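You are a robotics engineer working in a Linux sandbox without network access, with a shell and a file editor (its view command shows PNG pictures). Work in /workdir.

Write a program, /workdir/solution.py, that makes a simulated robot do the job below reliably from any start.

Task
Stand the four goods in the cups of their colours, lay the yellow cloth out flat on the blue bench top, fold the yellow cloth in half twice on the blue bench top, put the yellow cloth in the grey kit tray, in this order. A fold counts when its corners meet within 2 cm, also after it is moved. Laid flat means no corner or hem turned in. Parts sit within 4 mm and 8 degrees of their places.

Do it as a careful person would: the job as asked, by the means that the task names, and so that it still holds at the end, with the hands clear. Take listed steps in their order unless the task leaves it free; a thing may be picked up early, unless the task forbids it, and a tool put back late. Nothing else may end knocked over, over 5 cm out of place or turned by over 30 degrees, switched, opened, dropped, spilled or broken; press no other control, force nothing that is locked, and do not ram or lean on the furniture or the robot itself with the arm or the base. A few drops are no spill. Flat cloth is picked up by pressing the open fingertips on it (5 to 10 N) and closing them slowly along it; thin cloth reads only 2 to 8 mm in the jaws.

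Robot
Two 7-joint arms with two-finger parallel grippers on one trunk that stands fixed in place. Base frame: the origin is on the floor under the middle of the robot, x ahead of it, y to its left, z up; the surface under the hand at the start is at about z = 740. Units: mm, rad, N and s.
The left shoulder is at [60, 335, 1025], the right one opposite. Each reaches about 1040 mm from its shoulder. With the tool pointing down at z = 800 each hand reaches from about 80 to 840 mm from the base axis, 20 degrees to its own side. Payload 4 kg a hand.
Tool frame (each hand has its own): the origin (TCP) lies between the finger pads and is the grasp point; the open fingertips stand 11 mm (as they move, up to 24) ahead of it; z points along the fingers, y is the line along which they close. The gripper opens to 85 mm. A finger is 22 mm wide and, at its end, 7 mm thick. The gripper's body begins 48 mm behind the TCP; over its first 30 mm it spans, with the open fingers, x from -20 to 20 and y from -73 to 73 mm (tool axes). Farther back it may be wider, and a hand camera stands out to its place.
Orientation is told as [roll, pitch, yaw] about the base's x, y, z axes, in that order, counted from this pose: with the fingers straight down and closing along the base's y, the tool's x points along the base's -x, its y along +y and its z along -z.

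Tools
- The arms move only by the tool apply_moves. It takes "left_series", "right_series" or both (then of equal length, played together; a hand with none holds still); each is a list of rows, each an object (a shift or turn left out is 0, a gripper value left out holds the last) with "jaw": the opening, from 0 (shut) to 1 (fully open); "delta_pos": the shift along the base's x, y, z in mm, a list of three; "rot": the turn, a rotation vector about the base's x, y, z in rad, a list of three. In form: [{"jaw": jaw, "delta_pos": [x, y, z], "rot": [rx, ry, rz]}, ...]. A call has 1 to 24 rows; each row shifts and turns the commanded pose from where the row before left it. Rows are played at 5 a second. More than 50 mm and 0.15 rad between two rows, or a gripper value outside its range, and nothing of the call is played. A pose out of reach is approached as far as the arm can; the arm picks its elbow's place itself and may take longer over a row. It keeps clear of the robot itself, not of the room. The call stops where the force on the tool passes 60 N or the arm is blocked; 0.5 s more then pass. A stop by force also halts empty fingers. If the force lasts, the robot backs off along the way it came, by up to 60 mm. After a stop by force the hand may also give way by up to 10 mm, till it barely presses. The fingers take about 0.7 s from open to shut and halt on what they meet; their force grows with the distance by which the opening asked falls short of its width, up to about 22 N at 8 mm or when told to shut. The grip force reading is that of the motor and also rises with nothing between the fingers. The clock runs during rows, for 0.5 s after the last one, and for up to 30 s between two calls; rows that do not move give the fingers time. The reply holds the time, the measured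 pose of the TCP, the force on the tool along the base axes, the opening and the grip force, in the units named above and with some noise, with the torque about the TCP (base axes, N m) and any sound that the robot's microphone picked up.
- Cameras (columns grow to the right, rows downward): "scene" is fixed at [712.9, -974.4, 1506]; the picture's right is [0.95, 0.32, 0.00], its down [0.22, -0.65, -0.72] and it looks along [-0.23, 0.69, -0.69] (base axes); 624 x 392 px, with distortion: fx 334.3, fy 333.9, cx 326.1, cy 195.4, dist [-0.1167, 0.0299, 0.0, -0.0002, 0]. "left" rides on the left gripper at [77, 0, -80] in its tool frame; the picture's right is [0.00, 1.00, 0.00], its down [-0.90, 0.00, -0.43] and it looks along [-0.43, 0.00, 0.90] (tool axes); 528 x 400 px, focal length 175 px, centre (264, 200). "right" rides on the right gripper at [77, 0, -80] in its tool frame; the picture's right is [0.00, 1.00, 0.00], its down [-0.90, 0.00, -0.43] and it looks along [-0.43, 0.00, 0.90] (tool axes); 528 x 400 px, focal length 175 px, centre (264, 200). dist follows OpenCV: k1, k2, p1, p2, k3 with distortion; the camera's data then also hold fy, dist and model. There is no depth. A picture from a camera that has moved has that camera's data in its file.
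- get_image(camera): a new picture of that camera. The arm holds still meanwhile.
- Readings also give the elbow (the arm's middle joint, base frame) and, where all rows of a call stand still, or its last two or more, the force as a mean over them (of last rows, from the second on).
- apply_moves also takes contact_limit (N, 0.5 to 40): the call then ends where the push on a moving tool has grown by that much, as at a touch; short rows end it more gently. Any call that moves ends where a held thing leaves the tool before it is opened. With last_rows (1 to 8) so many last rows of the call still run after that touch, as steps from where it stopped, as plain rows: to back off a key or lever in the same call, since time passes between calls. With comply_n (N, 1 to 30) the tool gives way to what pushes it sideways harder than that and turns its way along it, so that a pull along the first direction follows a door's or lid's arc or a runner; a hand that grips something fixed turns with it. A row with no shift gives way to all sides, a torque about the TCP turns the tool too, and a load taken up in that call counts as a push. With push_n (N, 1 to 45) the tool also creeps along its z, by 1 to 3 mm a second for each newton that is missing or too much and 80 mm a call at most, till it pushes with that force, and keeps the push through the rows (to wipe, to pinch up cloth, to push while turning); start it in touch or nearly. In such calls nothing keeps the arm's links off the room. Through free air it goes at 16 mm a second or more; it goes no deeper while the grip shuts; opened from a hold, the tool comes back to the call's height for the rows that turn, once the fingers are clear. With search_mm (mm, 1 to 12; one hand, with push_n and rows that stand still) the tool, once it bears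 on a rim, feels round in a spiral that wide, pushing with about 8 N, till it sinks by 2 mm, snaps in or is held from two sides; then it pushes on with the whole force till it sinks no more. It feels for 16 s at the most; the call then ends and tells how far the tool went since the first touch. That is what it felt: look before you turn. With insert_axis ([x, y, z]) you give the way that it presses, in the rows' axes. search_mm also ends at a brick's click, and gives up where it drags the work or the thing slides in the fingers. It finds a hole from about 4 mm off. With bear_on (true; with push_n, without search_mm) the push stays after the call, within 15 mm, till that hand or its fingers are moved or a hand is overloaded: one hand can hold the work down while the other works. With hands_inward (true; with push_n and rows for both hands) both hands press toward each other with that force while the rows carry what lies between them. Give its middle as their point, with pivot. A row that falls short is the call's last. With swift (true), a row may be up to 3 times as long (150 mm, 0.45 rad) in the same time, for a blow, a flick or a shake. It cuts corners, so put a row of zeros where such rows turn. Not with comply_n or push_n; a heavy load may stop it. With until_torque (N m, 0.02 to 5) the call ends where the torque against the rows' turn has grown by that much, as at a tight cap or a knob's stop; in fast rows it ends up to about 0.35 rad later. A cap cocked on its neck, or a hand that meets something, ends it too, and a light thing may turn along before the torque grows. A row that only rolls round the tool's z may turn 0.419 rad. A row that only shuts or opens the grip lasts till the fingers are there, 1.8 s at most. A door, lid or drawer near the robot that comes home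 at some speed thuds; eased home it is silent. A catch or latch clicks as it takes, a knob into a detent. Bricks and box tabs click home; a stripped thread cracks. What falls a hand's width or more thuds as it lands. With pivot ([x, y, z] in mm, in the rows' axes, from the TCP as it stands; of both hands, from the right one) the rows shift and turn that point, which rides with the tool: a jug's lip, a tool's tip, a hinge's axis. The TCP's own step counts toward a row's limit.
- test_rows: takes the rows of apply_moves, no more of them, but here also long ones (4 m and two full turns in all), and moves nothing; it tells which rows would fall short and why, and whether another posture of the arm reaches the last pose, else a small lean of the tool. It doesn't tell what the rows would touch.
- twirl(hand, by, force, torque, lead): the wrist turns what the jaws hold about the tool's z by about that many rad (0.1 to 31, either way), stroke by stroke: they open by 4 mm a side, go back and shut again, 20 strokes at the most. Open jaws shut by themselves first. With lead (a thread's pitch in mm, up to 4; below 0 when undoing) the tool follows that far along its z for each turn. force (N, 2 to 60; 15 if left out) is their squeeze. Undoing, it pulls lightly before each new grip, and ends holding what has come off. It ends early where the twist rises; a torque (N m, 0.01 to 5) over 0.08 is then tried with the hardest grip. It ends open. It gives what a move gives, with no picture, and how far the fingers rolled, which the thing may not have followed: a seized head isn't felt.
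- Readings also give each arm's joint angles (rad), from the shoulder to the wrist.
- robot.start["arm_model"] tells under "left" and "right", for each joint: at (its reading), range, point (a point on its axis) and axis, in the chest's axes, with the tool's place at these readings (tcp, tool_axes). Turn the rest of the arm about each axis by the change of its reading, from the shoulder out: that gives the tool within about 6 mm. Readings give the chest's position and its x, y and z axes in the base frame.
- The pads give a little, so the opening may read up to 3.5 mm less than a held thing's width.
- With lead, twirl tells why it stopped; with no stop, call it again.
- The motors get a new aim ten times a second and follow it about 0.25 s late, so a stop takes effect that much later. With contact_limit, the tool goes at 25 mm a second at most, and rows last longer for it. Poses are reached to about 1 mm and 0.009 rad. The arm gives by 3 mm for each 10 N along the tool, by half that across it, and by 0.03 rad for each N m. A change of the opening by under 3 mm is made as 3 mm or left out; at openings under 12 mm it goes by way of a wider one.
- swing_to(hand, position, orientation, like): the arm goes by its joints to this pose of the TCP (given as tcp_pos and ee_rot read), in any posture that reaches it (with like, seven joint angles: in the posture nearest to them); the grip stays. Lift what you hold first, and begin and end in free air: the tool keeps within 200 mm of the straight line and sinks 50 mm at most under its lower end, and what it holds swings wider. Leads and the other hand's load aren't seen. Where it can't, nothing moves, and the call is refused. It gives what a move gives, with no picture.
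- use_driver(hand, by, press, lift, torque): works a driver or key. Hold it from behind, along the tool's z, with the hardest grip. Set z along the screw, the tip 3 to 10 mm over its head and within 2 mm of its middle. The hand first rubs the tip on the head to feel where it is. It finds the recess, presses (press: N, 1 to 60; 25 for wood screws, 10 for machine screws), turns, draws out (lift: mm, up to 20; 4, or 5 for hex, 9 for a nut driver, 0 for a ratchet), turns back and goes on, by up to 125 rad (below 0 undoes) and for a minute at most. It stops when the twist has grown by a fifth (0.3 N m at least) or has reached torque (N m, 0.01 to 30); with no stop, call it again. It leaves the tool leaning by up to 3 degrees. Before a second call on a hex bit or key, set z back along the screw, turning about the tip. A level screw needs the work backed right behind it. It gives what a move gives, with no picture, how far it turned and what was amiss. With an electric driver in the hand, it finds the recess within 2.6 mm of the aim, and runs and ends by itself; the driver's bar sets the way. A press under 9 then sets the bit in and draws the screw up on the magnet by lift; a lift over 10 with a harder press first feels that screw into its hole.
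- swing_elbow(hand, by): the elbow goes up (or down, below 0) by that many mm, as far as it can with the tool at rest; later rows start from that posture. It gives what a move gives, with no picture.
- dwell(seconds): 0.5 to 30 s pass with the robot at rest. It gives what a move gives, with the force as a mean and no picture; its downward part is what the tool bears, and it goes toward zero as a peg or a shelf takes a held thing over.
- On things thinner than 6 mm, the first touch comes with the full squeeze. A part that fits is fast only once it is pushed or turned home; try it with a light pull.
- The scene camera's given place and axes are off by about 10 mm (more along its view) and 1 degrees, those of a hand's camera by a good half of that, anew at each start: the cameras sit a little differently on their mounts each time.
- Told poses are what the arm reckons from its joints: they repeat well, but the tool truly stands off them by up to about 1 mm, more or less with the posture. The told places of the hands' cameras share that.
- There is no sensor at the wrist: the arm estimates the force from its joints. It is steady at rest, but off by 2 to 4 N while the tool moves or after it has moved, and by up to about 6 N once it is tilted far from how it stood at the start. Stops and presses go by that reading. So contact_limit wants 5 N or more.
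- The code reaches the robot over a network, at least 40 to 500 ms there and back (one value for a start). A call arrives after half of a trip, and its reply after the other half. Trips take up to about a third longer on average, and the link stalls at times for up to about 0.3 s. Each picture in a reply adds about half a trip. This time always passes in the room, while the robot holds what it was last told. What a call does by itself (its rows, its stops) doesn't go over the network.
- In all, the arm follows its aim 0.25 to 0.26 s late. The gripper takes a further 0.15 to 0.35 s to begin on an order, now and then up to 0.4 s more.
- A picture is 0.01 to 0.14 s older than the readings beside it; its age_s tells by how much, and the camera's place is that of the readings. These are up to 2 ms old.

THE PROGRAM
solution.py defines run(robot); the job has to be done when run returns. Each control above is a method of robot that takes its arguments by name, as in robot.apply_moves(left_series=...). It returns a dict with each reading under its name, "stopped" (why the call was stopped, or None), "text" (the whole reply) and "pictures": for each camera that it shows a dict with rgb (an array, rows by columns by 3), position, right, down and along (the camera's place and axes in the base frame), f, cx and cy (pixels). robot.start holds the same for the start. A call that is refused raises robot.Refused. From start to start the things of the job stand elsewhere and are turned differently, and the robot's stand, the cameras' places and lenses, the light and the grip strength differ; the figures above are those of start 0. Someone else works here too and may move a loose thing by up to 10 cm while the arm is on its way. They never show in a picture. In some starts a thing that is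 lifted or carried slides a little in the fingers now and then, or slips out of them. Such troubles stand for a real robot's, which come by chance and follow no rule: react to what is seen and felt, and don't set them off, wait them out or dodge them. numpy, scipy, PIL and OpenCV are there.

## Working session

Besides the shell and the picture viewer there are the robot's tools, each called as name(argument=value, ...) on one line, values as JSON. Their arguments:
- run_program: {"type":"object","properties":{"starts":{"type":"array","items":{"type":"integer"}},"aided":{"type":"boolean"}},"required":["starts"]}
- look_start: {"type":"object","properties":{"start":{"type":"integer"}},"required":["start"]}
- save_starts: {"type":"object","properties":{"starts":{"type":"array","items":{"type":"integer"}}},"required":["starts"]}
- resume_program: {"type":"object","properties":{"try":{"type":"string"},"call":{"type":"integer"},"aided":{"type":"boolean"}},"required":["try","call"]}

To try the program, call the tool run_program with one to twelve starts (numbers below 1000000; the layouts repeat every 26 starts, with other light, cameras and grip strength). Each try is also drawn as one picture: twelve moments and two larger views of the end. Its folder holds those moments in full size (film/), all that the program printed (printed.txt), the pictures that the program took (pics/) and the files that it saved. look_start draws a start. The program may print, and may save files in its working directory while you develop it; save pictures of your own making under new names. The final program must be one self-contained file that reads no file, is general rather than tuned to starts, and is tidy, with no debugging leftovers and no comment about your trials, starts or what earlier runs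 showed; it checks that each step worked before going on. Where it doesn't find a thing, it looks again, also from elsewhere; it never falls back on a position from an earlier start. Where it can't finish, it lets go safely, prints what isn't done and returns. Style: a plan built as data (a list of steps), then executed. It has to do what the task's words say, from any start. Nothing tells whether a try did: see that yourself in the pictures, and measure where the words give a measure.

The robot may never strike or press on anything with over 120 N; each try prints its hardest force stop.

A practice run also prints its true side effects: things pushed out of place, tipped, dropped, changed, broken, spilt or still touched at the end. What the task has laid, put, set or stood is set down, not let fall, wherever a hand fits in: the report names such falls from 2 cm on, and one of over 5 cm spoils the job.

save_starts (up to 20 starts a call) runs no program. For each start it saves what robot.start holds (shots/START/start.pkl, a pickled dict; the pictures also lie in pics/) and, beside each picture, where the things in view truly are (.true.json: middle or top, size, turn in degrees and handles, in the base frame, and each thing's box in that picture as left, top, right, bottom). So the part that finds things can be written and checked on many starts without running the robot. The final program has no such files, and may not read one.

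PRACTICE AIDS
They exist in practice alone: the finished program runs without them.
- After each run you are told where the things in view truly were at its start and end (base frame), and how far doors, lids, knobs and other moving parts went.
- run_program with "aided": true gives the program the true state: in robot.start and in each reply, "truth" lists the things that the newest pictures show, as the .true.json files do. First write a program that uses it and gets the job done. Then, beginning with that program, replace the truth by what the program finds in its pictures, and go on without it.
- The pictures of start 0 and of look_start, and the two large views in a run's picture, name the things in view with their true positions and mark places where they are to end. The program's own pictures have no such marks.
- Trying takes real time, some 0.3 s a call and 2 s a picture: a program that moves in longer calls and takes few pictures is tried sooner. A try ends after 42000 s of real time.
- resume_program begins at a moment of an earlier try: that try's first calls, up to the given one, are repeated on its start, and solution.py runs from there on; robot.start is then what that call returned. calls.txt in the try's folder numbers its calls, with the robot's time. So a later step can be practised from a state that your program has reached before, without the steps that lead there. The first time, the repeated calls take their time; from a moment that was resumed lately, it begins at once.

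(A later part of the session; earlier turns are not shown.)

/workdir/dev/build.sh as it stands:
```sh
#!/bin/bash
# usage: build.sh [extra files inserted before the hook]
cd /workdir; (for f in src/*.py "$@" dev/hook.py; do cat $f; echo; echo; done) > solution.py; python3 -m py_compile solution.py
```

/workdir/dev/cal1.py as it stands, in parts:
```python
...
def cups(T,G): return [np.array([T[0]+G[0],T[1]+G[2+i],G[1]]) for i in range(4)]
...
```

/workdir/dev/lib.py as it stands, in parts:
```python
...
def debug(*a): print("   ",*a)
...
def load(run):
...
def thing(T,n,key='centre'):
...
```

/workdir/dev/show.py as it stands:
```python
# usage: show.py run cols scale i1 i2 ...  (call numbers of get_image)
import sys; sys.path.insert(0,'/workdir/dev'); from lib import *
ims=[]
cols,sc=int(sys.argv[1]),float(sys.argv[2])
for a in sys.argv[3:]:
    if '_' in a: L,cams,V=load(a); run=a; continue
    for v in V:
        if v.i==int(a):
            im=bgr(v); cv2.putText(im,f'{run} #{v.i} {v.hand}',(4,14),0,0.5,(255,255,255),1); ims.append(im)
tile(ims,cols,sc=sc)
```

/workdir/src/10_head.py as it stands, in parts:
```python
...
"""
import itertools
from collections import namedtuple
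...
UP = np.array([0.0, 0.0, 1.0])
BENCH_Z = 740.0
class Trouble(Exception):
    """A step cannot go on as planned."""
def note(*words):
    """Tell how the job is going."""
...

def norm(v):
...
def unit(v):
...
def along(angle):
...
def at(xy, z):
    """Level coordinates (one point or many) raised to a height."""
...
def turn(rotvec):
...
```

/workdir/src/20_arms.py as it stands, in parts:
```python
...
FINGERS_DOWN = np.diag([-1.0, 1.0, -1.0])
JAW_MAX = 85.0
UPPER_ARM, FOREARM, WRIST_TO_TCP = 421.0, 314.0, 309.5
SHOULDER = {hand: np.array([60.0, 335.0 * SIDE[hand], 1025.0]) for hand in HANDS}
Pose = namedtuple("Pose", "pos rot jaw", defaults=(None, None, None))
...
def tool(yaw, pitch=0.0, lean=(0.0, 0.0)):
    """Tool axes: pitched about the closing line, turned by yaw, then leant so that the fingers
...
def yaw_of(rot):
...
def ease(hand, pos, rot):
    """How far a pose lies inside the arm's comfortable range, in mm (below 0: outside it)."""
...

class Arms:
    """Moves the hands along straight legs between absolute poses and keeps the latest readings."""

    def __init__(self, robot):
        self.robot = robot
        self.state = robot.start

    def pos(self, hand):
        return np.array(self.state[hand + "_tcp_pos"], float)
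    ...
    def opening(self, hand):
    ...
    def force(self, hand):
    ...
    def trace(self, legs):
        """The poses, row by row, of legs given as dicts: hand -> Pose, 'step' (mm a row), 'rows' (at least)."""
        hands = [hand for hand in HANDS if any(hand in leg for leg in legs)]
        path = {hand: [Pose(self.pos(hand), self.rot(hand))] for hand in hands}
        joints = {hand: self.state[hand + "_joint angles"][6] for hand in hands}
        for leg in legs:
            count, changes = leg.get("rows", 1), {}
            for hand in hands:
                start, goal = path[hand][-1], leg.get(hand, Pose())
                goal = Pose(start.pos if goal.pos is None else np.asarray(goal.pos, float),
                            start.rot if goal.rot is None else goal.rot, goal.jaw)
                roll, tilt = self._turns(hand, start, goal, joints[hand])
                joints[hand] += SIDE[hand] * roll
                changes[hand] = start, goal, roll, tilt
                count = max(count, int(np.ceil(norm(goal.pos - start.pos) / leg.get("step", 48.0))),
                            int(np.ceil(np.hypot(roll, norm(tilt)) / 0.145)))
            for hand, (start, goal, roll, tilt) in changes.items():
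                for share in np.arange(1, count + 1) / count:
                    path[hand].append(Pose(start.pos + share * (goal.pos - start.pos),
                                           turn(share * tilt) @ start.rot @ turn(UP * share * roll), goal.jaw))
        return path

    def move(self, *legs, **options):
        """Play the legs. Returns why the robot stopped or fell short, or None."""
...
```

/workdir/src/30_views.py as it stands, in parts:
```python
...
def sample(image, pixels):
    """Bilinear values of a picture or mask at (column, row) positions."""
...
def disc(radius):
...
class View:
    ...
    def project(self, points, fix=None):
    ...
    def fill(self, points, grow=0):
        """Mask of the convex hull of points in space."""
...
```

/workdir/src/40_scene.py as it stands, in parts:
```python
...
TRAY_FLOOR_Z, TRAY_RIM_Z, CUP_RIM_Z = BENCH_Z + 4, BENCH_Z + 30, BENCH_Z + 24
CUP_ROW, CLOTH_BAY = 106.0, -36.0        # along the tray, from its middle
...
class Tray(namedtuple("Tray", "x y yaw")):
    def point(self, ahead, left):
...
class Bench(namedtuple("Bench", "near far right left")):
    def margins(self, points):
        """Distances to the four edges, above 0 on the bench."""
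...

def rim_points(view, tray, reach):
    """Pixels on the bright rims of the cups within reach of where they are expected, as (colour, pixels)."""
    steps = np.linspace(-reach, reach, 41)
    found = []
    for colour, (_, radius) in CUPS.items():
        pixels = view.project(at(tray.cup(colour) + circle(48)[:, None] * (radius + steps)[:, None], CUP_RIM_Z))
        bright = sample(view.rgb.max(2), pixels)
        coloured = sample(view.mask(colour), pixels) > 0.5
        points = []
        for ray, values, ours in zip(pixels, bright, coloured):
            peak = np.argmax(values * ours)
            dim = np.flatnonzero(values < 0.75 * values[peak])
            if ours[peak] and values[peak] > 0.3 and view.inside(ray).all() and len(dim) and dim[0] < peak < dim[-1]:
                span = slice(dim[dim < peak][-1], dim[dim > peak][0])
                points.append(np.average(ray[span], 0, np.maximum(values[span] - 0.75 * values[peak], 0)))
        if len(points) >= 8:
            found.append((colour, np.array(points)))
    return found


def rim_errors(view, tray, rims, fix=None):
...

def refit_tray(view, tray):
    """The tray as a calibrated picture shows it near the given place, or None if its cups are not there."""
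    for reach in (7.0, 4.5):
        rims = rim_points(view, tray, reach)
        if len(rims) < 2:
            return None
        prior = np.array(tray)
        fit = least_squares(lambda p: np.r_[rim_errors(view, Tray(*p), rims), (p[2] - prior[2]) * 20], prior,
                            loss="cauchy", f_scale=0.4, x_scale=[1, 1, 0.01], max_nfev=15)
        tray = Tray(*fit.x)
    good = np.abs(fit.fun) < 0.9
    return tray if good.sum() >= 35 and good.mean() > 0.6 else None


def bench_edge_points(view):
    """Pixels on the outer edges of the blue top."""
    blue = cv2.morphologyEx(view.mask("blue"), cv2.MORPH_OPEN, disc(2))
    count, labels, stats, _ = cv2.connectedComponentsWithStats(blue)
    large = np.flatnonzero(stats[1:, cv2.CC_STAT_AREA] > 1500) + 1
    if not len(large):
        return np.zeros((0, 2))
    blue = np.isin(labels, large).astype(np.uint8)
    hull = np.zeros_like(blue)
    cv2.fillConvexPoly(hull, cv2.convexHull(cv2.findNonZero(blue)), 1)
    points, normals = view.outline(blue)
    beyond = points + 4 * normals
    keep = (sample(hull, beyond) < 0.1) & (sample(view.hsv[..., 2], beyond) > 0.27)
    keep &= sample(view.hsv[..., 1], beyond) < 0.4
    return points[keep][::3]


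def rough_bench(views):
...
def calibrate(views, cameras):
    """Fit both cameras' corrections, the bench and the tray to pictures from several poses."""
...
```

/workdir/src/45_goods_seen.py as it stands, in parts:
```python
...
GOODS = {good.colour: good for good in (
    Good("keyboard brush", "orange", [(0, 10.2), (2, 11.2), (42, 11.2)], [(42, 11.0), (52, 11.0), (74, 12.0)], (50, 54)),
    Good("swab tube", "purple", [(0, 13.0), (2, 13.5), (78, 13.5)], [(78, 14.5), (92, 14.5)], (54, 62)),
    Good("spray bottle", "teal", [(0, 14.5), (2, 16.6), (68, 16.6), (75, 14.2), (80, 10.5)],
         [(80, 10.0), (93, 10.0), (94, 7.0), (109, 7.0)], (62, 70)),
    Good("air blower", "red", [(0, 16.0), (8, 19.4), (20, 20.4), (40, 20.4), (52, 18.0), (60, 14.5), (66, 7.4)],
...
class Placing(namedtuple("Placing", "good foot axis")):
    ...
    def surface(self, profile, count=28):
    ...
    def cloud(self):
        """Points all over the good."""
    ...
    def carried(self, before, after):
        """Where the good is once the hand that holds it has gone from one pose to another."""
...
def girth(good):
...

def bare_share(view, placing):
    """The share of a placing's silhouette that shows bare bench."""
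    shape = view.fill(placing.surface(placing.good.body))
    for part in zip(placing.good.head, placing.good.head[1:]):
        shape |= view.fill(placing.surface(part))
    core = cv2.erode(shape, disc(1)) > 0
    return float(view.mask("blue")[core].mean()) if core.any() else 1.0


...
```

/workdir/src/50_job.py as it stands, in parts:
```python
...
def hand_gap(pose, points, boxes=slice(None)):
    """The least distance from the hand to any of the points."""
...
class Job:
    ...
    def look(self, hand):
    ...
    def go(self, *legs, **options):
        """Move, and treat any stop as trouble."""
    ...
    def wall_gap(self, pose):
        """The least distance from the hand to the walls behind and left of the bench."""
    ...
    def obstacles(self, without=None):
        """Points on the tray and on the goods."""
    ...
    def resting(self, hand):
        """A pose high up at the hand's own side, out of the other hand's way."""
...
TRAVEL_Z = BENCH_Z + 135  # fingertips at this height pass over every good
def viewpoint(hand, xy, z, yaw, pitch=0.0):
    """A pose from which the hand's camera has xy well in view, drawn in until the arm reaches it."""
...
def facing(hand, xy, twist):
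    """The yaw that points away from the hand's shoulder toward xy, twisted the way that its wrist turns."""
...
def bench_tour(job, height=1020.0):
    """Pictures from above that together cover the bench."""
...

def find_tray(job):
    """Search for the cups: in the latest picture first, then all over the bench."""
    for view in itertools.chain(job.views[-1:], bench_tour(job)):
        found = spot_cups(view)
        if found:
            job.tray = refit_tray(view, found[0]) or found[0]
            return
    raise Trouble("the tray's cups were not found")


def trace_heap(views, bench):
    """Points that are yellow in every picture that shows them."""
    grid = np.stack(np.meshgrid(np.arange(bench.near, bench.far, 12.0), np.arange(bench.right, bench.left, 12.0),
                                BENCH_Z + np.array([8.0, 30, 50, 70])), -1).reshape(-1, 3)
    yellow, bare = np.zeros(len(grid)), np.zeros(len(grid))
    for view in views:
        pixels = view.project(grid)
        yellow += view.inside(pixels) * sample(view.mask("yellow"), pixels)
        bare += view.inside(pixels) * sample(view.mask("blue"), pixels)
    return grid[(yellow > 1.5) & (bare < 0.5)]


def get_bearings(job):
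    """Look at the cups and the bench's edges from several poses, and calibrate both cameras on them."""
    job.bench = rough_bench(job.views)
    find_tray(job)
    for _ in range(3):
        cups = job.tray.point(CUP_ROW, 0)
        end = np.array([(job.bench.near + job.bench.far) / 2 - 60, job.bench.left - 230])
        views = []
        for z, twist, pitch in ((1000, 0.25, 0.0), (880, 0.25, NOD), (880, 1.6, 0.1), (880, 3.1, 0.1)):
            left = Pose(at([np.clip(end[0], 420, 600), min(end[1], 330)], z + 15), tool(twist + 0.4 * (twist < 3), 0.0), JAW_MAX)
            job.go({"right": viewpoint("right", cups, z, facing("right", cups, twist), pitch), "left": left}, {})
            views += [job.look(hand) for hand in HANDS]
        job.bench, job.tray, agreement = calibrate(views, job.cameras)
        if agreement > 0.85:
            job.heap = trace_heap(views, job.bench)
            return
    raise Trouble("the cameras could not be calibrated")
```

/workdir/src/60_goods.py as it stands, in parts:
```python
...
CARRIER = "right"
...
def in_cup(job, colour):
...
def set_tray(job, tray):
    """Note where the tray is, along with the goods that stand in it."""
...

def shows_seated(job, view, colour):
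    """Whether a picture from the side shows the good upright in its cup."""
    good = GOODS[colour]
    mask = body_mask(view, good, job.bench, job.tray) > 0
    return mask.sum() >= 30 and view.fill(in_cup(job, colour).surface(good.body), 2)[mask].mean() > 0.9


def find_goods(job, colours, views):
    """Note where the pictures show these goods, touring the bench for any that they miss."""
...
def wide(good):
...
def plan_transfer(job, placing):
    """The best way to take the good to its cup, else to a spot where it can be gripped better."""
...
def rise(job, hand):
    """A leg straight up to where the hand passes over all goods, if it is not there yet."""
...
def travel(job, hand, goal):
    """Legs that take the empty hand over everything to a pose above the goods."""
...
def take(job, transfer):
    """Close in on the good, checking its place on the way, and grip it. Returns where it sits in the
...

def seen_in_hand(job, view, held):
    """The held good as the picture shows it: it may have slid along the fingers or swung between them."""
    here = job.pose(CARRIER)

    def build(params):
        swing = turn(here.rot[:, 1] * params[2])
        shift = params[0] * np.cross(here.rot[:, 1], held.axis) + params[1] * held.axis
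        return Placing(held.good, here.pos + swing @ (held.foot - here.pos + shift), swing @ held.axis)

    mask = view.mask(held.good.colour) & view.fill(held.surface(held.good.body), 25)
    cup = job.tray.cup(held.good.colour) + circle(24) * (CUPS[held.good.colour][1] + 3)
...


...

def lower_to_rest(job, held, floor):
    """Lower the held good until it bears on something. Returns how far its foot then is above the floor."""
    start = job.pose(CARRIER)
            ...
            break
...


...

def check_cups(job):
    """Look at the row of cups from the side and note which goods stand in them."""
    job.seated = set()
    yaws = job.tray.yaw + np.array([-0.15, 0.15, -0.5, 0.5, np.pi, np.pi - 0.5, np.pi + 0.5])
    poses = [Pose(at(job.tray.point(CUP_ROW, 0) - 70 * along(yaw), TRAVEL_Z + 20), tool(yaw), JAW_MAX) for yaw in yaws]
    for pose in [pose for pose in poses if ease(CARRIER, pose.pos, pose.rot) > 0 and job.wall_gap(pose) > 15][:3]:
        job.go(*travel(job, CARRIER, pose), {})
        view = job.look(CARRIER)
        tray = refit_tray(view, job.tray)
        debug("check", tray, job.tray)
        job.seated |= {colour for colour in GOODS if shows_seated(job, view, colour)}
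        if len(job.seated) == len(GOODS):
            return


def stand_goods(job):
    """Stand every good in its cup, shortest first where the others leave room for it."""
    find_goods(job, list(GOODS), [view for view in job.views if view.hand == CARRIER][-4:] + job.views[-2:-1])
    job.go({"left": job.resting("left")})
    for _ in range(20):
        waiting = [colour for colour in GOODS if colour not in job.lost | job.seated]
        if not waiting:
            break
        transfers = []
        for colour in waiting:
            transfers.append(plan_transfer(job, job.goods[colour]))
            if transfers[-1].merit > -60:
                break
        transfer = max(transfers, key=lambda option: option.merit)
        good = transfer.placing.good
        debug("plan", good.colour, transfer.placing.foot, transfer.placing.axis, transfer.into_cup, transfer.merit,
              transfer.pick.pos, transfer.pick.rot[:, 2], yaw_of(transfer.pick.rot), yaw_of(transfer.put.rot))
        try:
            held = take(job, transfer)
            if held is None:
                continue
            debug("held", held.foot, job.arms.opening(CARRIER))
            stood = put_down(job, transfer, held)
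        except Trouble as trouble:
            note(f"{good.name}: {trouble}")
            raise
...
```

View /workdir/view/a.png

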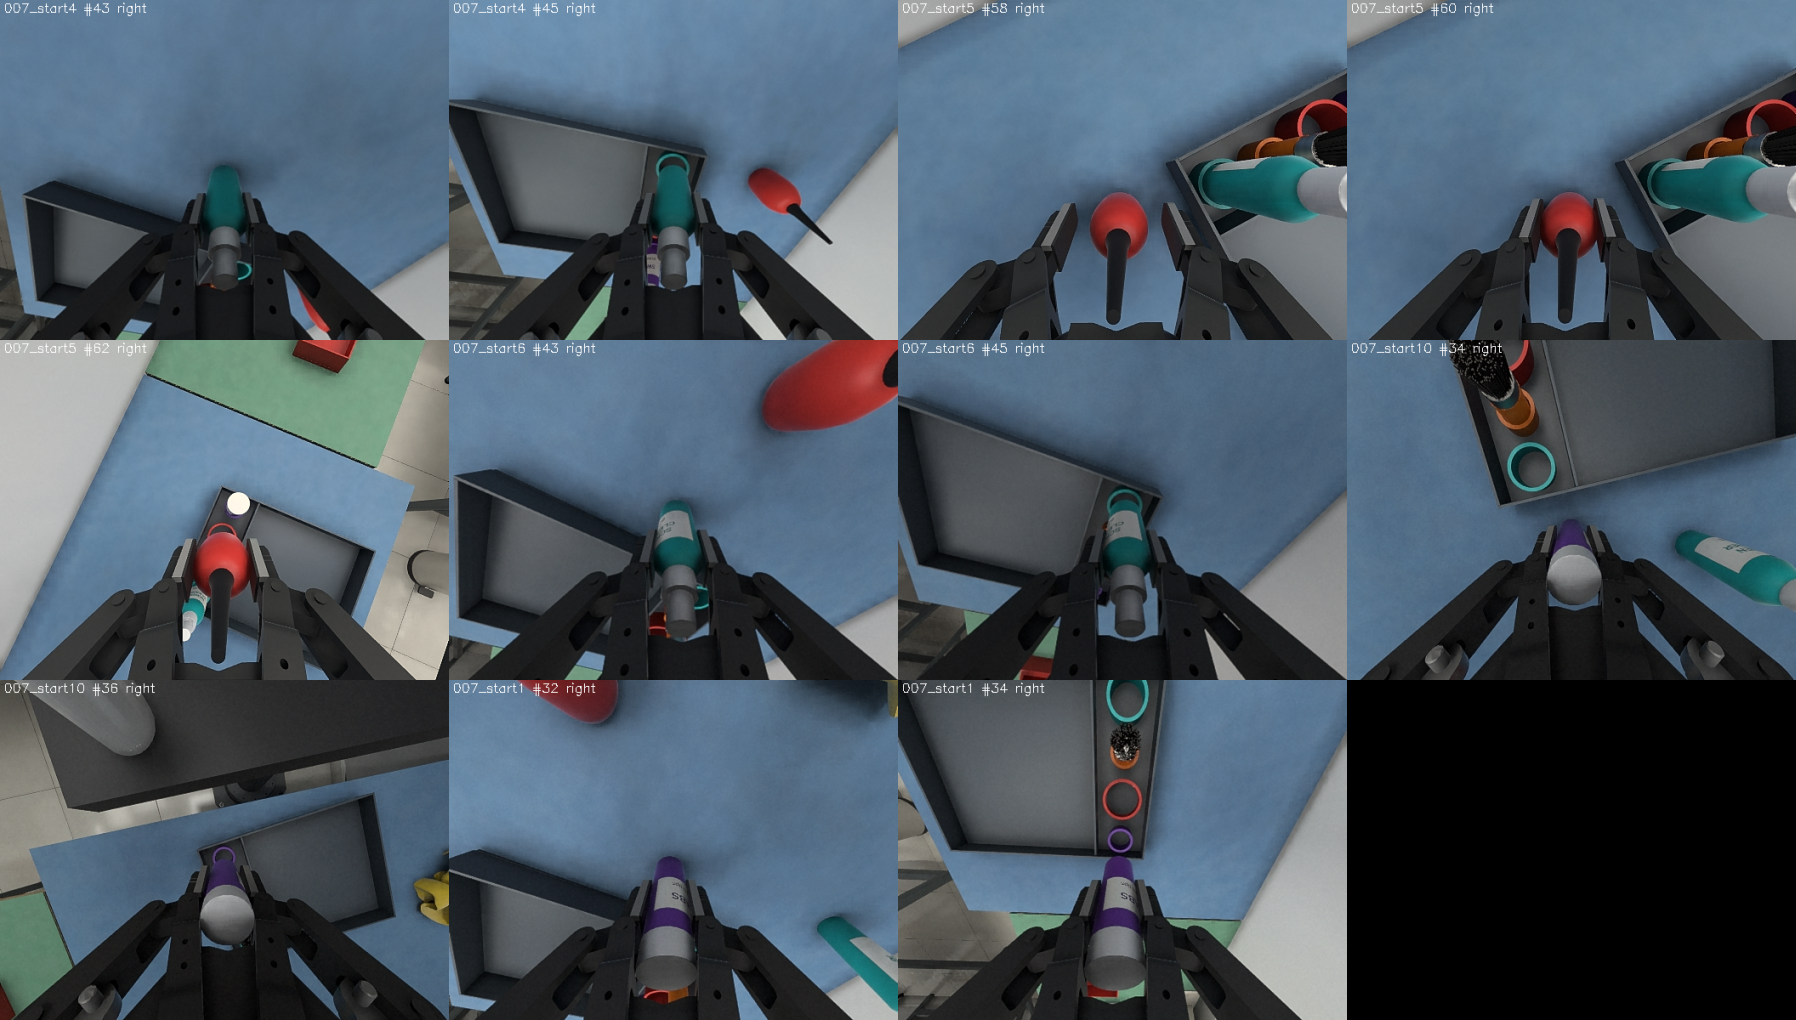

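```bash
cd /workdir && cat > dev/t_slide.py <<'EOF'
import sys; sys.path.insert(0,'/workdir/dev'); from lib import *
for run in sys.argv[1:]:
    run=os.path.basename(run)
    L=pickle.load(open(f'/workdir/runs/{run}/log.pkl','rb')); ref=None
    for i,(n,r,k) in enumerate(L):
        if 'right_tcp_pos' not in r or not r.get('truth'): continue
        p=np.array(r['right_tcp_pos']); R=Rotation.from_euler('xyz',r['right_ee_rot']).as_matrix()@FINGERS_DOWN
        held=None
        if 15<r['right_gripper_width']<42 and r['right_gripper_force']>8:
            for t in r['truth']:
                if 'centre' in t and norm(np.array(t['centre'])-p)<35: held=t
        if held:
            loc=(np.array(held['centre'])-p)@R
            if ref is None or ref[0]!=held['name']: ref=(held['name'],loc)
            elif norm(loc-ref[1])>0.9: print(run,i,held['name'],loc-ref[1],{a:b for a,b in held.items() if a not in('name','centre','size','box')})
        else: ref=None
EOF
python3 dev/t_slide.py runs/006_* runs/007_*; python3 - <<'EOF'
import pickle
L=pickle.load(open('/workdir/runs/007_start2/log.pkl','rb'))
for t in L[-1][1]['truth']: print(t)
print(L[-1][1]['text'])
EOF
```

```text
006_start1 21 orange keyboard brush [-0.69  0.5   1.  ] {'yaw': 107.0, 'tilt': 0, 'foot_top_z': [875.0, 954.0]}
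006_start1 23 orange keyboard brush [-0.38  0.9  -0.1 ] {'yaw': 106.0, 'tilt': 0, 'foot_top_z': [771.0, 850.0]}
006_start1 52 purple swab tube [-0.95 -0.03  0.4 ] {'yaw': 116.0, 'tilt': 0, 'foot_top_z': [785.0, 877.0]}
006_start10 21 orange keyboard brush [-0.54  0.39  5.6 ] {'yaw': -49.0, 'tilt': 1, 'foot_top_z': [781.0, 860.0]}
006_start10 23 orange keyboard brush [-0.27  0.75  6.  ] {'yaw': -49.0, 'tilt': 1, 'foot_top_z': [765.0, 845.0]}
006_start10 24 orange keyboard brush [ 0.04 -0.1   5.4 ] {'yaw': -49.0, 'tilt': 1, 'foot_top_z': [744.0, 823.0]}
006_start10 58 purple swab tube [-0.4   1.06 -0.43] {'yaw': 117.0, 'tilt': 2, 'foot_top_z': [789.0, 882.0]}
006_start2 24 orange keyboard brush [-0.6  -0.51 -0.51] {'yaw': 45.0, 'tilt': 0, 'foot_top_z': [744.0, 823.0]}
006_start3 21 orange keyboard brush [-0.68 -0.33  0.9 ] {'yaw': 24.0, 'tilt': 0, 'foot_top_z': [784.0, 863.0]}
006_start3 23 orange keyboard brush [-0.77 -0.39  1.21] {'yaw': 24.0, 'tilt': 0, 'foot_top_z': [771.0, 850.0]}
006_start3 24 orange keyboard brush [-0.41 -0.13  1.  ] {'yaw': 24.0, 'tilt': 0, 'foot_top_z': [744.0, 823.0]}
006_start6 21 orange keyboard brush [1.17 0.   0.3 ] {'yaw': 60.0, 'tilt': 0, 'foot_top_z': [786.0, 865.0]}
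007_start10 21 orange keyboard brush [-0.34  0.85  0.5 ] {'yaw': -52.0, 'tilt': 1, 'foot_top_z': [786.0, 866.0]}
007_start3 21 orange keyboard brush [-0.8   0.37  0.79] {'yaw': 38.0, 'tilt': 0, 'foot_top_z': [786.0, 865.0]}
007_start3 23 orange keyboard brush [-1.04 -0.17  0.09] {'yaw': 38.0, 'tilt': 0, 'foot_top_z': [771.0, 850.0]}
007_start4 44 teal spray bottle [ 0.41 -0.63  0.7 ] {'yaw': 25.0, 'tilt': 0, 'foot_top_z': [785.0, 895.0]}
007_start5 21 orange keyboard brush [-0.84 -0.09  0.6 ] {'yaw': 163.0, 'tilt': 0, 'foot_top_z': [786.0, 865.0]}
007_start5 24 orange keyboard brush [-1.08 -0.04 -0.39] {'yaw': 163.0, 'tilt': 0, 'foot_top_z': [744.0, 823.0]}
007_start5 33 purple swab tube [-0.59  0.29 -0.69] {'yaw': 75.0, 'tilt': 1, 'foot_top_z': [809.0, 902.0]}
007_start5 35 purple swab tube [ 0.08  0.85 -0.7 ] {'yaw': 75.0, 'tilt': 1, 'foot_top_z': [771.0, 864.0]}
007_start5 47 teal spray bottle [-1.18 -0.88 -0.08] {'yaw': 14.0, 'tilt': 0, 'foot_top_z': [875.0, 984.0]}
007_start5 61 red air blower [-0.23 -1.09 -0.01] {'yaw': -73.0, 'tilt': 0, 'foot_top_z': [875.0, 987.0]}
007_start6 20 orange keyboard brush [0.94 0.25 0.5 ] {'yaw': 59.0, 'tilt': 0, 'foot_top_z': [786.0, 865.0]}
007_start6 32 purple swab tube [-0.99  0.27  0.01] {'yaw': -135.0, 'tilt': 0, 'foot_top_z': [840.0, 932.0]}
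007_start6 34 purple swab tube [-1.08 -0.53  0.61] {'yaw': -135.0, 'tilt': 0, 'foot_top_z': [770.0, 862.0]}
007_start6 35 purple swab tube [-1.11  0.17  0.31] {'yaw': -135.0, 'tilt': 0, 'foot_top_z': [744.0, 836.0]}
007_start6 44 teal spray bottle [-0.95  0.31  0.5 ] {'yaw': -95.0, 'tilt': 0, 'foot_top_z': [785.0, 894.0]}
{'name': 'teal spray bottle', 'centre': [706.0, -3.0, 794.0], 'size': [34.0, 34.0, 109.0], 'yaw': -160.0, 'tilt': 0, 'foot_top_z': [740.0, 849.0]}
{'name': 'orange keyboard brush', 'centre': [621.0, -266.0, 784.0], 'size': [27.0, 27.0, 79.0], 'yaw': 46.0, 'tilt': 0, 'foot_top_z': [744.0, 823.0]}
{'name': 'red air blower', 'centre': [715.0, -242.0, 796.0], 'size': [42.0, 42.0, 112.0], 'yaw': 25.0, 'tilt': 0, 'foot_top_z': [740.0, 852.0]}
{'name': 'purple swab tube', 'centre': [478.0, -119.0, 759.0], 'size': [29.0, 29.0, 92.0], 'yaw': 105.0, 'tilt': 83, 'foot_top_z': [734.0, 784.0]}
{'name': 'yellow cloth', 'centre': [611.0, 158.0, 766.0], 'corners': [[706.0, 117.0, 749.0], [602.0, 285.0, 761.0], [555.0, 254.0, 753.0], [645.0, 64.0, 762.0]], 'top_z': 821.0, 'own_corners': [[584.0, 125.0, 741.0], [682.0, 102.0, 741.0], [579.0, 91.0, 774.0], [604.0, 272.0, 742.0]], 'lies_open': 0.19}
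{'name': 'blue bench top', 'top': [605.0, -5.0, 740.0], 'size': [1090.0, 570.0], 'yaw': -90.0}
{'name': 'grey kit tray', 'top': [479.0, -295.0, 744.0], 'size': [210.0, 208.0], 'yaw': -90.0}
{'name': 'grey kit tray', 'centre': [515.0, -295.0, 755.0], 'size': [216.0, 286.0, 30.0], 'yaw': -90.0, 'tilt': 0, 'foot_top_z': [740.0, 770.0]}
t: 44.4
left_tcp_pos: [399.2, 339.9, 1080.0]
left_ee_rot: [-0.007, -0.003, 1.201]
left_contact_force: [-1.2, 0.8, 0.8]
left_torque: [-0.09, -0.11, 0.07]
left_gripper_width: 85.1
left_gripper_force: 0.0
left_joint angles: [0.045, 0.065, 0.084, 1.684, -0.005, 1.386, 1.981]
left_elbow: [88.2, 333.9, 1444.9]
right_tcp_pos: [593.4, -232.9, 894.7]
right_ee_rot: [0.004, 0.003, -1.26]
right_contact_force: [-0.1, 0.8, 1.3]
right_torque: [-0.21, 0.27, -0.09]
right_gripper_width: 0.0
right_gripper_force: 21.4
right_joint angles: [-0.103, 0.742, -0.51, 1.37, 0.37, 1.122, 1.428]
right_elbow: [339.9, -364.8, 1337.1]
right joints allow a turn about the tool's z of: [5.411, -2.094]
chest position: [0.0, -0.0, 1024.7]
chest axes: [[1.0, 0.0002, 0.0], [-0.0002, 1.0, 0.0001], [0.0, -0.0001, 1.0]]
heard: thud
stopped in row 10 (right hand): the held thing left the tool; the commanded pose is now the measured one
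```

```bash
cd /workdir
python3 - <<'EOF'
p='src/20_arms.py'; s=open(p).read()
s=s.replace('''class Arms:''','''def drawn_in(hand, pose):
    """The pose moved level toward the shoulder as far as the arm's length requires."""
    wrist = pose.pos - WRIST_TO_TCP * pose.rot[:, 2] - SHOULDER[hand]
    excess = norm(wrist[:2]) - np.sqrt(max(728.0 ** 2 - wrist[2] ** 2, 0.0))
    return pose._replace(pos=pose.pos - max(excess, 0.0) * unit(at(wrist, 0.0)))


class Arms:''')
a=s.index("            for hand, (start, goal, roll, tilt) in changes.items():"); b=s.index("        return path")
s=s[:a]+'''            for count in itertools.count(count):
                rows = {hand: [drawn_in(hand, Pose(start.pos + share * (goal.pos - start.pos),
                                                   turn(share * tilt) @ start.rot @ turn(UP * share * roll), goal.jaw))
                               for share in np.arange(1, count + 1) / count]
                        for hand, (start, goal, roll, tilt) in changes.items()}
                if all(norm(a.pos - b.pos) < 49.5 for h in hands for a, b in zip(path[h][-1:] + rows[h], rows[h])):
                    break
            for hand in hands:
                path[hand] += rows[hand]
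'''+s[b:]
open(p,'w').write(s)

p='src/40_scene.py'; s=open(p).read()
s=s.replace('''def rim_points(view, tray, reach):''','''def rim_points(view, tray, reach, hidden=0):''')
s=s.replace("coloured = sample(view.mask(colour), pixels) > 0.5","coloured = sample(view.mask(colour) & (hidden == 0), pixels) > 0.5")
a=s.index("def refit_tray"); b=s.index("def bench_edge_points")
s=s[:a]+'''def refit_tray(view, tray, hidden=0):
    """The tray as a calibrated picture shows it near the given place, or None if its cups are not there.
    The mask hidden covers what stands in front of the cups."""
    for reach in (7.0, 4.5):
        rims = rim_points(view, tray, reach, hidden)
        if not rims:
            return None
        prior = np.array(tray)
        fit = least_squares(lambda p: np.r_[rim_errors(view, Tray(*p), rims), (p - prior) * [0.1, 0.1, 20]], prior,
                            loss="cauchy", f_scale=0.4, x_scale=[1, 1, 0.01], max_nfev=15)
        tray = Tray(*fit.x)
    good = np.abs(fit.fun[:-3]) < 0.9
    return tray if good.sum() >= 22 and good.mean() > 0.6 else None


def match_tray(view, tray):
    """Search a picture for the outline of the tray, which has been shifted from the given place."""
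    cell, half = 3.0, 125
    offsets = cell * np.stack(np.meshgrid(*[np.arange(-half, half + 1)] * 2), -1)
    pixels = view.project(at(offsets + tray[:2], TRAY_RIM_Z - 4)).astype(np.float32)
    blue, grey = (cv2.remap(mask.astype(np.float32), pixels, None, cv2.INTER_LINEAR)
                  for mask in (view.mask("blue"), view.backdrop))
    best = (0.0, tray)
    for yaw in tray.yaw + np.arange(-0.8, 0.81, 0.025):
        distance = Tray(0.0, 0.0, yaw).distance(offsets[55:-55, 55:-55])
        outside, inside = (distance > 0) & (distance < 18), (distance < 0) & (distance > -18)
        band = (outside / outside.sum() - inside / inside.sum()).astype(np.float32)
        score = cv2.filter2D(blue - 0.5 * grey, -1, band, borderType=cv2.BORDER_CONSTANT)[75:-75, 75:-75]
        peak = np.unravel_index(score.argmax(), score.shape)
        best = max(best, (score.max(), Tray(*(tray[:2] + offsets[75:-75, 75:-75][peak]), yaw)))
    return best[1] if best[0] > 0.35 else None


'''+s[b:]
open(p,'w').write(s)

p='src/45_goods_seen.py'; s=open(p).read()
s=s.replace('''def bare_share(view, placing):
    """The share of a placing's silhouette that shows bare bench."""
    shape = view.fill(placing.surface(placing.good.body))
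    for part in zip(placing.good.head, placing.good.head[1:]):
        shape |= view.fill(placing.surface(part))
    core = cv2.erode(shape, disc(1)) > 0
''','''def silhouette(view, placing):
    shape = view.fill(placing.surface(placing.good.body))
    for part in zip(placing.good.head, placing.good.head[1:]):
        shape |= view.fill(placing.surface(part))
    return shape


def bare_share(view, placing):
    """The share of a placing's silhouette that shows bare bench."""
    core = cv2.erode(silhouette(view, placing), disc(1)) > 0
''')
open(p,'w').write(s)

p='src/50_job.py'; s=open(p).read()
a=s.index("def find_tray"); b=s.index("def trace_heap")
s=s[:a]+s[b:]
s=s.replace('''    job.bench = rough_bench(job.views)
    find_tray(job)
''','''    job.bench = rough_bench(job.views)
    found = next(filter(None, map(spot_cups, itertools.chain(job.views[-1:], bench_tour(job)))), None)
    if not found:
        raise Trouble("the tray's cups were not found")
    job.tray = found[0]
''')
open(p,'w').write(s)

p='src/60_goods.py'; s=open(p).read()
s=s.replace('''def shows_seated''','''def see_tray(job, view, held=None):
    """Update the tray's place from a picture. Returns whether the cups were where they were expected."""
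    placings = [in_cup(job, colour) for colour in job.seated] + ([held] if held else [])
    hidden = sum(silhouette(view, p._replace(foot=p.foot + UP * max(CUP_RIM_Z - p.foot[2], 0))) for p in placings)
    tray = refit_tray(view, job.tray, hidden)
    debug("tray", tray, job.tray)
    if tray:
        set_tray(job, tray)
    return bool(tray)


def find_tray(job):
    """Look at the tray from above and follow it if it has been shifted."""
    for z, twist in ((1000.0, 0.3), (930.0, 1.5), (1060.0, 0.9), (950.0, 2.8), (900.0, 0.3)):
        middle = job.tray.point(CUP_ROW / 2, 0)
        job.go(*travel(job, CARRIER, viewpoint(CARRIER, middle, z, facing(CARRIER, middle, twist), 0.1)), {})
        view = job.look(CARRIER)
        if see_tray(job, view):
            return
        set_tray(job, match_tray(view, job.tray) or job.tray)
        if see_tray(job, view):
            return
    raise Trouble("the tray was not found again")


def shows_seated''',1)
a=s.index("def seen_in_hand"); b=s.index("def lower_to_rest")
s=s[:a]+'''def segment_gaps(start, end, points):
    """Level distances from each of the points to each of the segments from start to end."""
    start, end = np.broadcast_arrays(np.atleast_2d(start), np.atleast_2d(end))
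    way, offsets = (end - start)[:, None], points[:, :2] - start[:, None]
    share = np.clip((offsets * way).sum(2) / ((way ** 2).sum(2) + 1e-9), 0, 1)
    return np.linalg.norm(offsets - share[..., None] * way, axis=2)


def route(job, start, gates, points, room):
    """The short level way from start by one bend to one of the gates that leaves most room to the points,
    as (bend, gate)."""
    bends = np.stack(np.meshgrid(*[np.arange(-400.0, 401, 40)] * 2), -1).reshape(-1, 2) + start
    bends = bends[(job.bench.margins(bends).min(1) > min(job.bench.margins(start).min() - 1, 70))]
    wanted = np.minimum(room, np.linalg.norm(points[:, :2] - start, axis=1) - 1)
    options = []
    for gate in gates:
        gaps = np.minimum(segment_gaps(start, bends, points), segment_gaps(bends, gate, points))
        cost = (np.linalg.norm(bends - start, axis=1) + np.linalg.norm(bends - gate, axis=1)
                + 30 * np.max(wanted - gaps, axis=1, initial=0.0))
        options.append((cost.min(), bends[cost.argmin()], gate))
    return min(options, key=lambda option: option[0])[1:]


def carry_legs(job, held, put):
    """Legs that carry the held good as low as what lies on its way allows, to just beside the put pose
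    and then over it."""
    here = job.pose(CARRIER)
    points = np.concatenate([job.obstacles(held.good.colour), job.heap])
    start, goal = held.point(45.0)[:2], held.carried(here, put).foot
    for foot_z in BENCH_Z + np.array([44.0, 70, 100, 135]):
        gates = [goal[:2] + side * put.rot[:2, 1] for side in (-65, 65)]
        bend, gate = route(job, start, gates, points[points[:, 2] > foot_z - 10][::3], girth(held.good) + 32)
        first = here.pos + UP * max(foot_z - held.cloud()[:, 2].min(), 0.0)
        last = put.pos + UP * (foot_z - goal[2])
        first[2] = max(first[2], last[2])
        legs = [Pose(first), Pose(at(bend + here.pos[:2] - start, first[2])), Pose(last + at(gate - goal[:2], 0.0), put.rot),
                Pose(last)]
        if norm(bend - start) > norm(gate - bend):
            legs[1] = legs[1]._replace(rot=put.rot)
        legs = [{CARRIER: pose, "step": 25} for pose in legs]
        gap = 99.0
        for pose in job.arms.trace(legs)[CARRIER]:
            if norm((pose.pos - here.pos)[:2]) > 8 and norm((pose.pos - last)[:2]) > 8:
                near = points[np.linalg.norm(points[:, :2] - pose.pos[:2], axis=1) < 190]
                load = held.carried(here, pose).cloud()[::2]
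                gap = min(gap, hand_gap(pose._replace(jaw=here.jaw), near), job.wall_gap(pose._replace(jaw=here.jaw)),
                          np.linalg.norm(near[::2, None] - load, axis=2).min(initial=99.0) - 1)
        debug("carry", foot_z, bend, gate, gap)
        if gap > 7:
            break
    return legs


'''+s[b:]
a=s.index("def lower_to_rest"); b=s.index("def check_cups")
s=s[:a]+'''def lower_to_rest(job, grip, held, floor):
    """Lower the good, held since the pose grip, until it bears on something. Returns how far it then is
    above the floor, unless it has slid down in the fingers."""
    def gap():
        return held.carried(grip, job.pose(CARRIER)).cloud()[:, 2].min() - floor

    for _ in range(3):
        before = gap()
        touched = job.arms.move({CARRIER: Pose(job.arms.pos(CARRIER) - UP * (before + 5)), "step": 5}, contact_limit=6.0)
        if job.arms.opening(CARRIER) < girth(held.good):
            raise Trouble("it slipped out of the fingers")
        if gap() < 3 or not touched or before - gap() < 1.5:
            break
    return gap()


def let_go(job, opening):
    job.go({CARRIER: Pose(jaw=opening), "rows": 4})
    job.go({**rise(job, CARRIER), "step": 30})


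def put_down(job, transfer, grip, held):
    """Carry the good, held since the pose grip, to where the transfer ends and stand it there."""
    good, put = held.good, transfer.put
    job.go(*carry_legs(job, held, put)[:-1], {})
    target = transfer.placing.carried(transfer.pick, put).foot
    if transfer.into_cup:
        if not see_tray(job, job.look(CARRIER), held.carried(grip, job.pose(CARRIER))):
            raise Trouble("the cups are not where they were")
        target = in_cup(job, good.colour).foot
    for _ in range(2):
        here = job.pose(CARRIER)
        rot = turn(np.cross(held.carried(grip, here).axis, UP)) @ here.rot
        shift = target + 34 * UP - held.carried(grip, Pose(here.pos, rot)).foot
        job.go({CARRIER: Pose(here.pos + at(shift, max(shift[2], 0.0)), rot), "step": 20},
               {CARRIER: Pose(here.pos + shift), "step": 25}, {})
    hover = job.arms.pos(CARRIER)
    gap = lower_to_rest(job, grip, held, target[2])
    debug("gap", gap, job.arms.force(CARRIER))
    if gap > 15 and transfer.into_cup:
        job.arms.move({CARRIER: Pose(), "rows": 3}, push_n=6.0, search_mm=5.0, insert_axis=[0.0, 0.0, -1.0])
        gap = held.carried(grip, job.pose(CARRIER)).foot[2] - target[2]
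        debug("searched", gap, job.arms.state["text"][-400:])
    if gap > 15 and transfer.into_cup:
        job.go({CARRIER: Pose(hover), "step": 25})
        raise Trouble("it does not go into its cup")
    job.goods[good.colour] = held.carried(grip, job.pose(CARRIER))
    let_go(job, put.jaw)


def put_back(job, grip, held):
    """Set a good that is still in the fingers down where it was taken."""
    here = job.pose(CARRIER)
    high = max(here.pos[2], grip.pos[2]) + 95
    job.go({CARRIER: Pose(at(here.pos, high)), "step": 25}, {CARRIER: Pose(at(grip.pos, high), grip.rot), "step": 25},
           {CARRIER: Pose(grip.pos + 25 * UP), "step": 25})
    lower_to_rest(job, grip, held, held.cloud()[:, 2].min())


def move_good(job, transfer):
    """Carry out a transfer; after a mishap, free the hand and look where things are."""
    good, held = transfer.placing.good, None
    try:
        held = take(job, transfer)
        if held:
            grip = job.pose(CARRIER)
            debug("held", held.foot, grip.jaw)
            put_down(job, transfer, grip, held)
            if transfer.into_cup:
                job.seated.add(good.colour)
            else:
                find_goods(job, [good.colour], [job.look(CARRIER)])
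    except Trouble as trouble:
        note(f"The {good.name} needs another try: {trouble}.")
        if held and job.arms.opening(CARRIER) > girth(good):
            with contextlib.suppress(Trouble):
                put_back(job, grip, held)
        let_go(job, wide(good))
        find_tray(job)
        check_cups(job)


'''+s[b:]
a=s.index("def check_cups")
s=s[:a]+'''def check_cups(job):
    """Look at the row of cups from the side, note which goods stand in them, and find the others."""
    yaws = job.tray.yaw + np.array([-0.15, 0.15, -0.5, 0.5, np.pi, np.pi - 0.5, np.pi + 0.5])
    poses = [Pose(at(job.tray.point(CUP_ROW, 0) - 70 * along(yaw), TRAVEL_Z + 20), tool(yaw), JAW_MAX) for yaw in yaws]
    seated, views = set(), []
    for pose in [pose for pose in poses if ease(CARRIER, pose.pos, pose.rot) > 0 and job.wall_gap(pose) > 15][:3]:
        job.go(*travel(job, CARRIER, pose), {})
        views.append(job.look(CARRIER))
        if not see_tray(job, views[-1]):
            find_tray(job)
        seated |= {colour for colour in GOODS if shows_seated(job, views[-1], colour)}
        debug("check", seated)
        if job.seated <= seated:
            break
    job.seated = seated
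    job.lost -= seated
    set_tray(job, job.tray)
    find_goods(job, set(GOODS) - seated, job.views[-3:])


def stand_goods(job):
    """Stand every good in its cup, shortest first where the others leave room for it."""
    find_goods(job, list(GOODS), [view for view in job.views if view.hand == CARRIER][-4:] + job.views[-2:-1])
    job.go({"left": job.resting("left")})
    for _ in range(20):
        transfers = []
        for colour in [colour for colour in GOODS if colour not in job.lost | job.seated]:
            transfers.append(plan_transfer(job, job.goods[colour]))
            if transfers[-1].merit > -60:
                break
        if transfers:
            transfer = max(transfers, key=lambda option: option.merit)
            debug("plan", transfer.placing.good.colour, transfer.placing.foot, transfer.placing.axis, transfer.into_cup, transfer.merit, transfer.pick.pos, transfer.pick.rot[:, 2], yaw_of(transfer.pick.rot), yaw_of(transfer.put.rot))
            move_good(job, transfer)
        if len(job.lost | job.seated) == len(GOODS):
            check_cups(job)
            if len(job.seated) == len(GOODS):
                return
    raise Trouble("not in its cup: " + ", ".join(GOODS[colour].name for colour in GOODS if colour not in job.seated))
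'''
open(p,'w').write(s)
p='src/10_head.py'; s=open(p).read()
s=s.replace("import itertools","import contextlib\nimport itertools")
open(p,'w').write(s)
EOF
dev/build.sh; cat > dev/t_match.py <<'EOF'
import sys; sys.path.insert(0,'/workdir/dev'); from lib import *
for run in ['007_start5','007_start10','006_start2']:
    L,cams,V=load(run)
    b,t,a=calibrate(V[2:10],cams)
    for v in V[2:]:
        if v.hand!='right' or v.tcp[2]<870: continue
        T=thing(v.truth,'kit tray')
        t0=time.time(); m=match_tray(v,Tray(t.x+60,t.y-50,t.yaw+0.3))
        r=m and refit_tray(v,m)
        print(run,v.i,T and (T['centre'],T['yaw']+90),m and np.array(m),r and np.array(r),round(time.time()-t0,2))
EOF
python3 dev/t_match.py
```

```text
007_start5 3 ([615.0, -345.0, 755.0], 0.0) [ 613.71 -346.41   -0.  ] [ 613.64 -344.56    0.  ] 0.46
007_start5 6 ([615.0, -345.0, 755.0], 0.0) [ 616.71 -343.41   -0.  ] [ 613.73 -344.27   -0.  ] 0.47
007_start5 9 ([615.0, -345.0, 755.0], 0.0) [ 613.71 -346.41   -0.  ] [ 613.77 -344.44   -0.  ] 0.48
007_start5 12 ([615.0, -345.0, 755.0], 0.0) [ 613.71 -346.41   -0.  ] [ 613.68 -344.34   -0.  ] 0.47
007_start5 15 ([615.0, -345.0, 755.0], 0.0) [ 610.71 -343.41   -0.  ] [ 614.01 -345.97    0.  ] 0.49
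007_start5 28 ([615.0, -345.0, 755.0], 0.0) [ 613.71 -322.41   -0.03] None 0.42
007_start5 40 ([615.0, -345.0, 755.0], 0.0) [ 607.71 -352.41    0.02] [ 613.21 -347.21   -0.  ] 0.49
007_start5 42 ([615.0, -345.0, 755.0], 0.0) None None 0.38
007_start5 48 ([615.0, -345.0, 755.0], 0.0) [ 610.71 -343.41    0.02] [ 613.12 -345.28   -0.  ] 0.47
007_start5 54 ([615.0, -345.0, 755.0], 0.0) [ 613.71 -349.41    0.05] [ 613.22 -345.28   -0.  ] 0.5
007_start5 56 ([615.0, -345.0, 755.0], 0.0) [ 613.71 -319.41   -0.03] None 0.49
007_start5 62 ([615.0, -345.0, 755.0], 0.0) [ 613.71 -346.41   -0.03] None 0.52
007_start10 3 ([366.0, -108.0, 755.0], -84.0) [ 366.19 -106.52   -1.46] [ 366.13 -107.51   -1.46] 0.46
007_start10 6 ([366.0, -108.0, 755.0], -84.0) [ 366.19 -103.52   -1.46] [ 366.26 -107.51   -1.46] 0.48
007_start10 9 ([366.0, -108.0, 755.0], -84.0) [ 366.19 -109.52   -1.46] [ 366.13 -107.57   -1.46] 0.52
007_start10 12 ([366.0, -108.0, 755.0], -84.0) [ 366.19 -103.52   -1.46] [ 366.24 -107.5    -1.46] 0.47
007_start10 15 ([366.0, -108.0, 755.0], -84.0) [ 372.19 -109.52   -1.46] [ 366.08 -107.82   -1.46] 0.46
007_start10 28 ([366.0, -108.0, 755.0], -84.0) [ 366.19 -109.52   -1.46] [ 366.41 -107.4    -1.46] 0.5
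007_start10 30 ([366.0, -108.0, 755.0], -84.0) [ 366.19 -106.52   -1.46] [ 366.47 -107.52   -1.46] 0.51
007_start10 36 ([366.0, -108.0, 755.0], -84.0) [ 366.19 -103.52   -1.46] [ 365.91 -107.17   -1.46] 0.49
006_start2 3 ([515.0, -295.0, 755.0], 0.0) [ 514.01 -293.03    0.  ] [ 513.89 -294.16    0.  ] 0.47
006_start2 6 ([515.0, -295.0, 755.0], 0.0) [ 517.01 -293.03    0.  ] [ 514.21 -293.96    0.  ] 0.5
006_start2 9 ([515.0, -295.0, 755.0], 0.0) [ 514.01 -296.03   -0.02] [ 513.95 -293.83    0.  ] 0.49
006_start2 12 ([515.0, -295.0, 755.0], 0.0) [ 514.01 -296.03    0.  ] [ 514.   -294.12    0.  ] 0.5
006_start2 15 ([515.0, -295.0, 755.0], 0.0) [ 514.01 -284.03   -0.02] [ 514.29 -294.63    0.  ] 0.5
006_start2 27 ([515.0, -295.0, 755.0], 0.0) [ 511.01 -296.03    0.  ] [ 514.14 -294.21    0.  ] 0.52
006_start2 29 ([515.0, -295.0, 755.0], 0.0) [ 514.01 -293.03    0.  ] [ 513.75 -293.79    0.  ] 0.46
006_start2 31 ([515.0, -295.0, 755.0], 0.0) [ 517.01 -296.03    0.  ] [ 514.08 -294.34    0.  ] 0.5
006_start2 33 ([515.0, -295.0, 755.0], 0.0) [ 514.01 -293.03    0.  ] [ 513.78 -293.04    0.  ] 0.54
006_start2 35 ([515.0, -295.0, 755.0], 0.0) [ 517.01 -293.03    0.  ] [ 514.44 -292.99    0.  ] 0.52
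006_start2 41 ([515.0, -295.0, 755.0], 0.0) [ 514.01 -293.03    0.  ] [ 514.03 -293.65    0.  ] 0.47
006_start2 43 ([515.0, -295.0, 755.0], 0.0) [ 514.01 -299.03    0.  ] [ 513.93 -294.2     0.  ] 0.51
006_start2 45 ([515.0, -295.0, 755.0], 0.0) [ 514.01 -284.03   -0.02] [ 513.45 -293.07   -0.  ] 0.51
006_start2 47 ([515.0, -295.0, 755.0], 0.0) [ 514.01 -281.03    0.  ] [ 514.09 -293.71    0.  ] 0.49
006_start2 53 ([515.0, -295.0, 755.0], 0.0) [ 514.01 -272.03   -0.02] None 0.46
```

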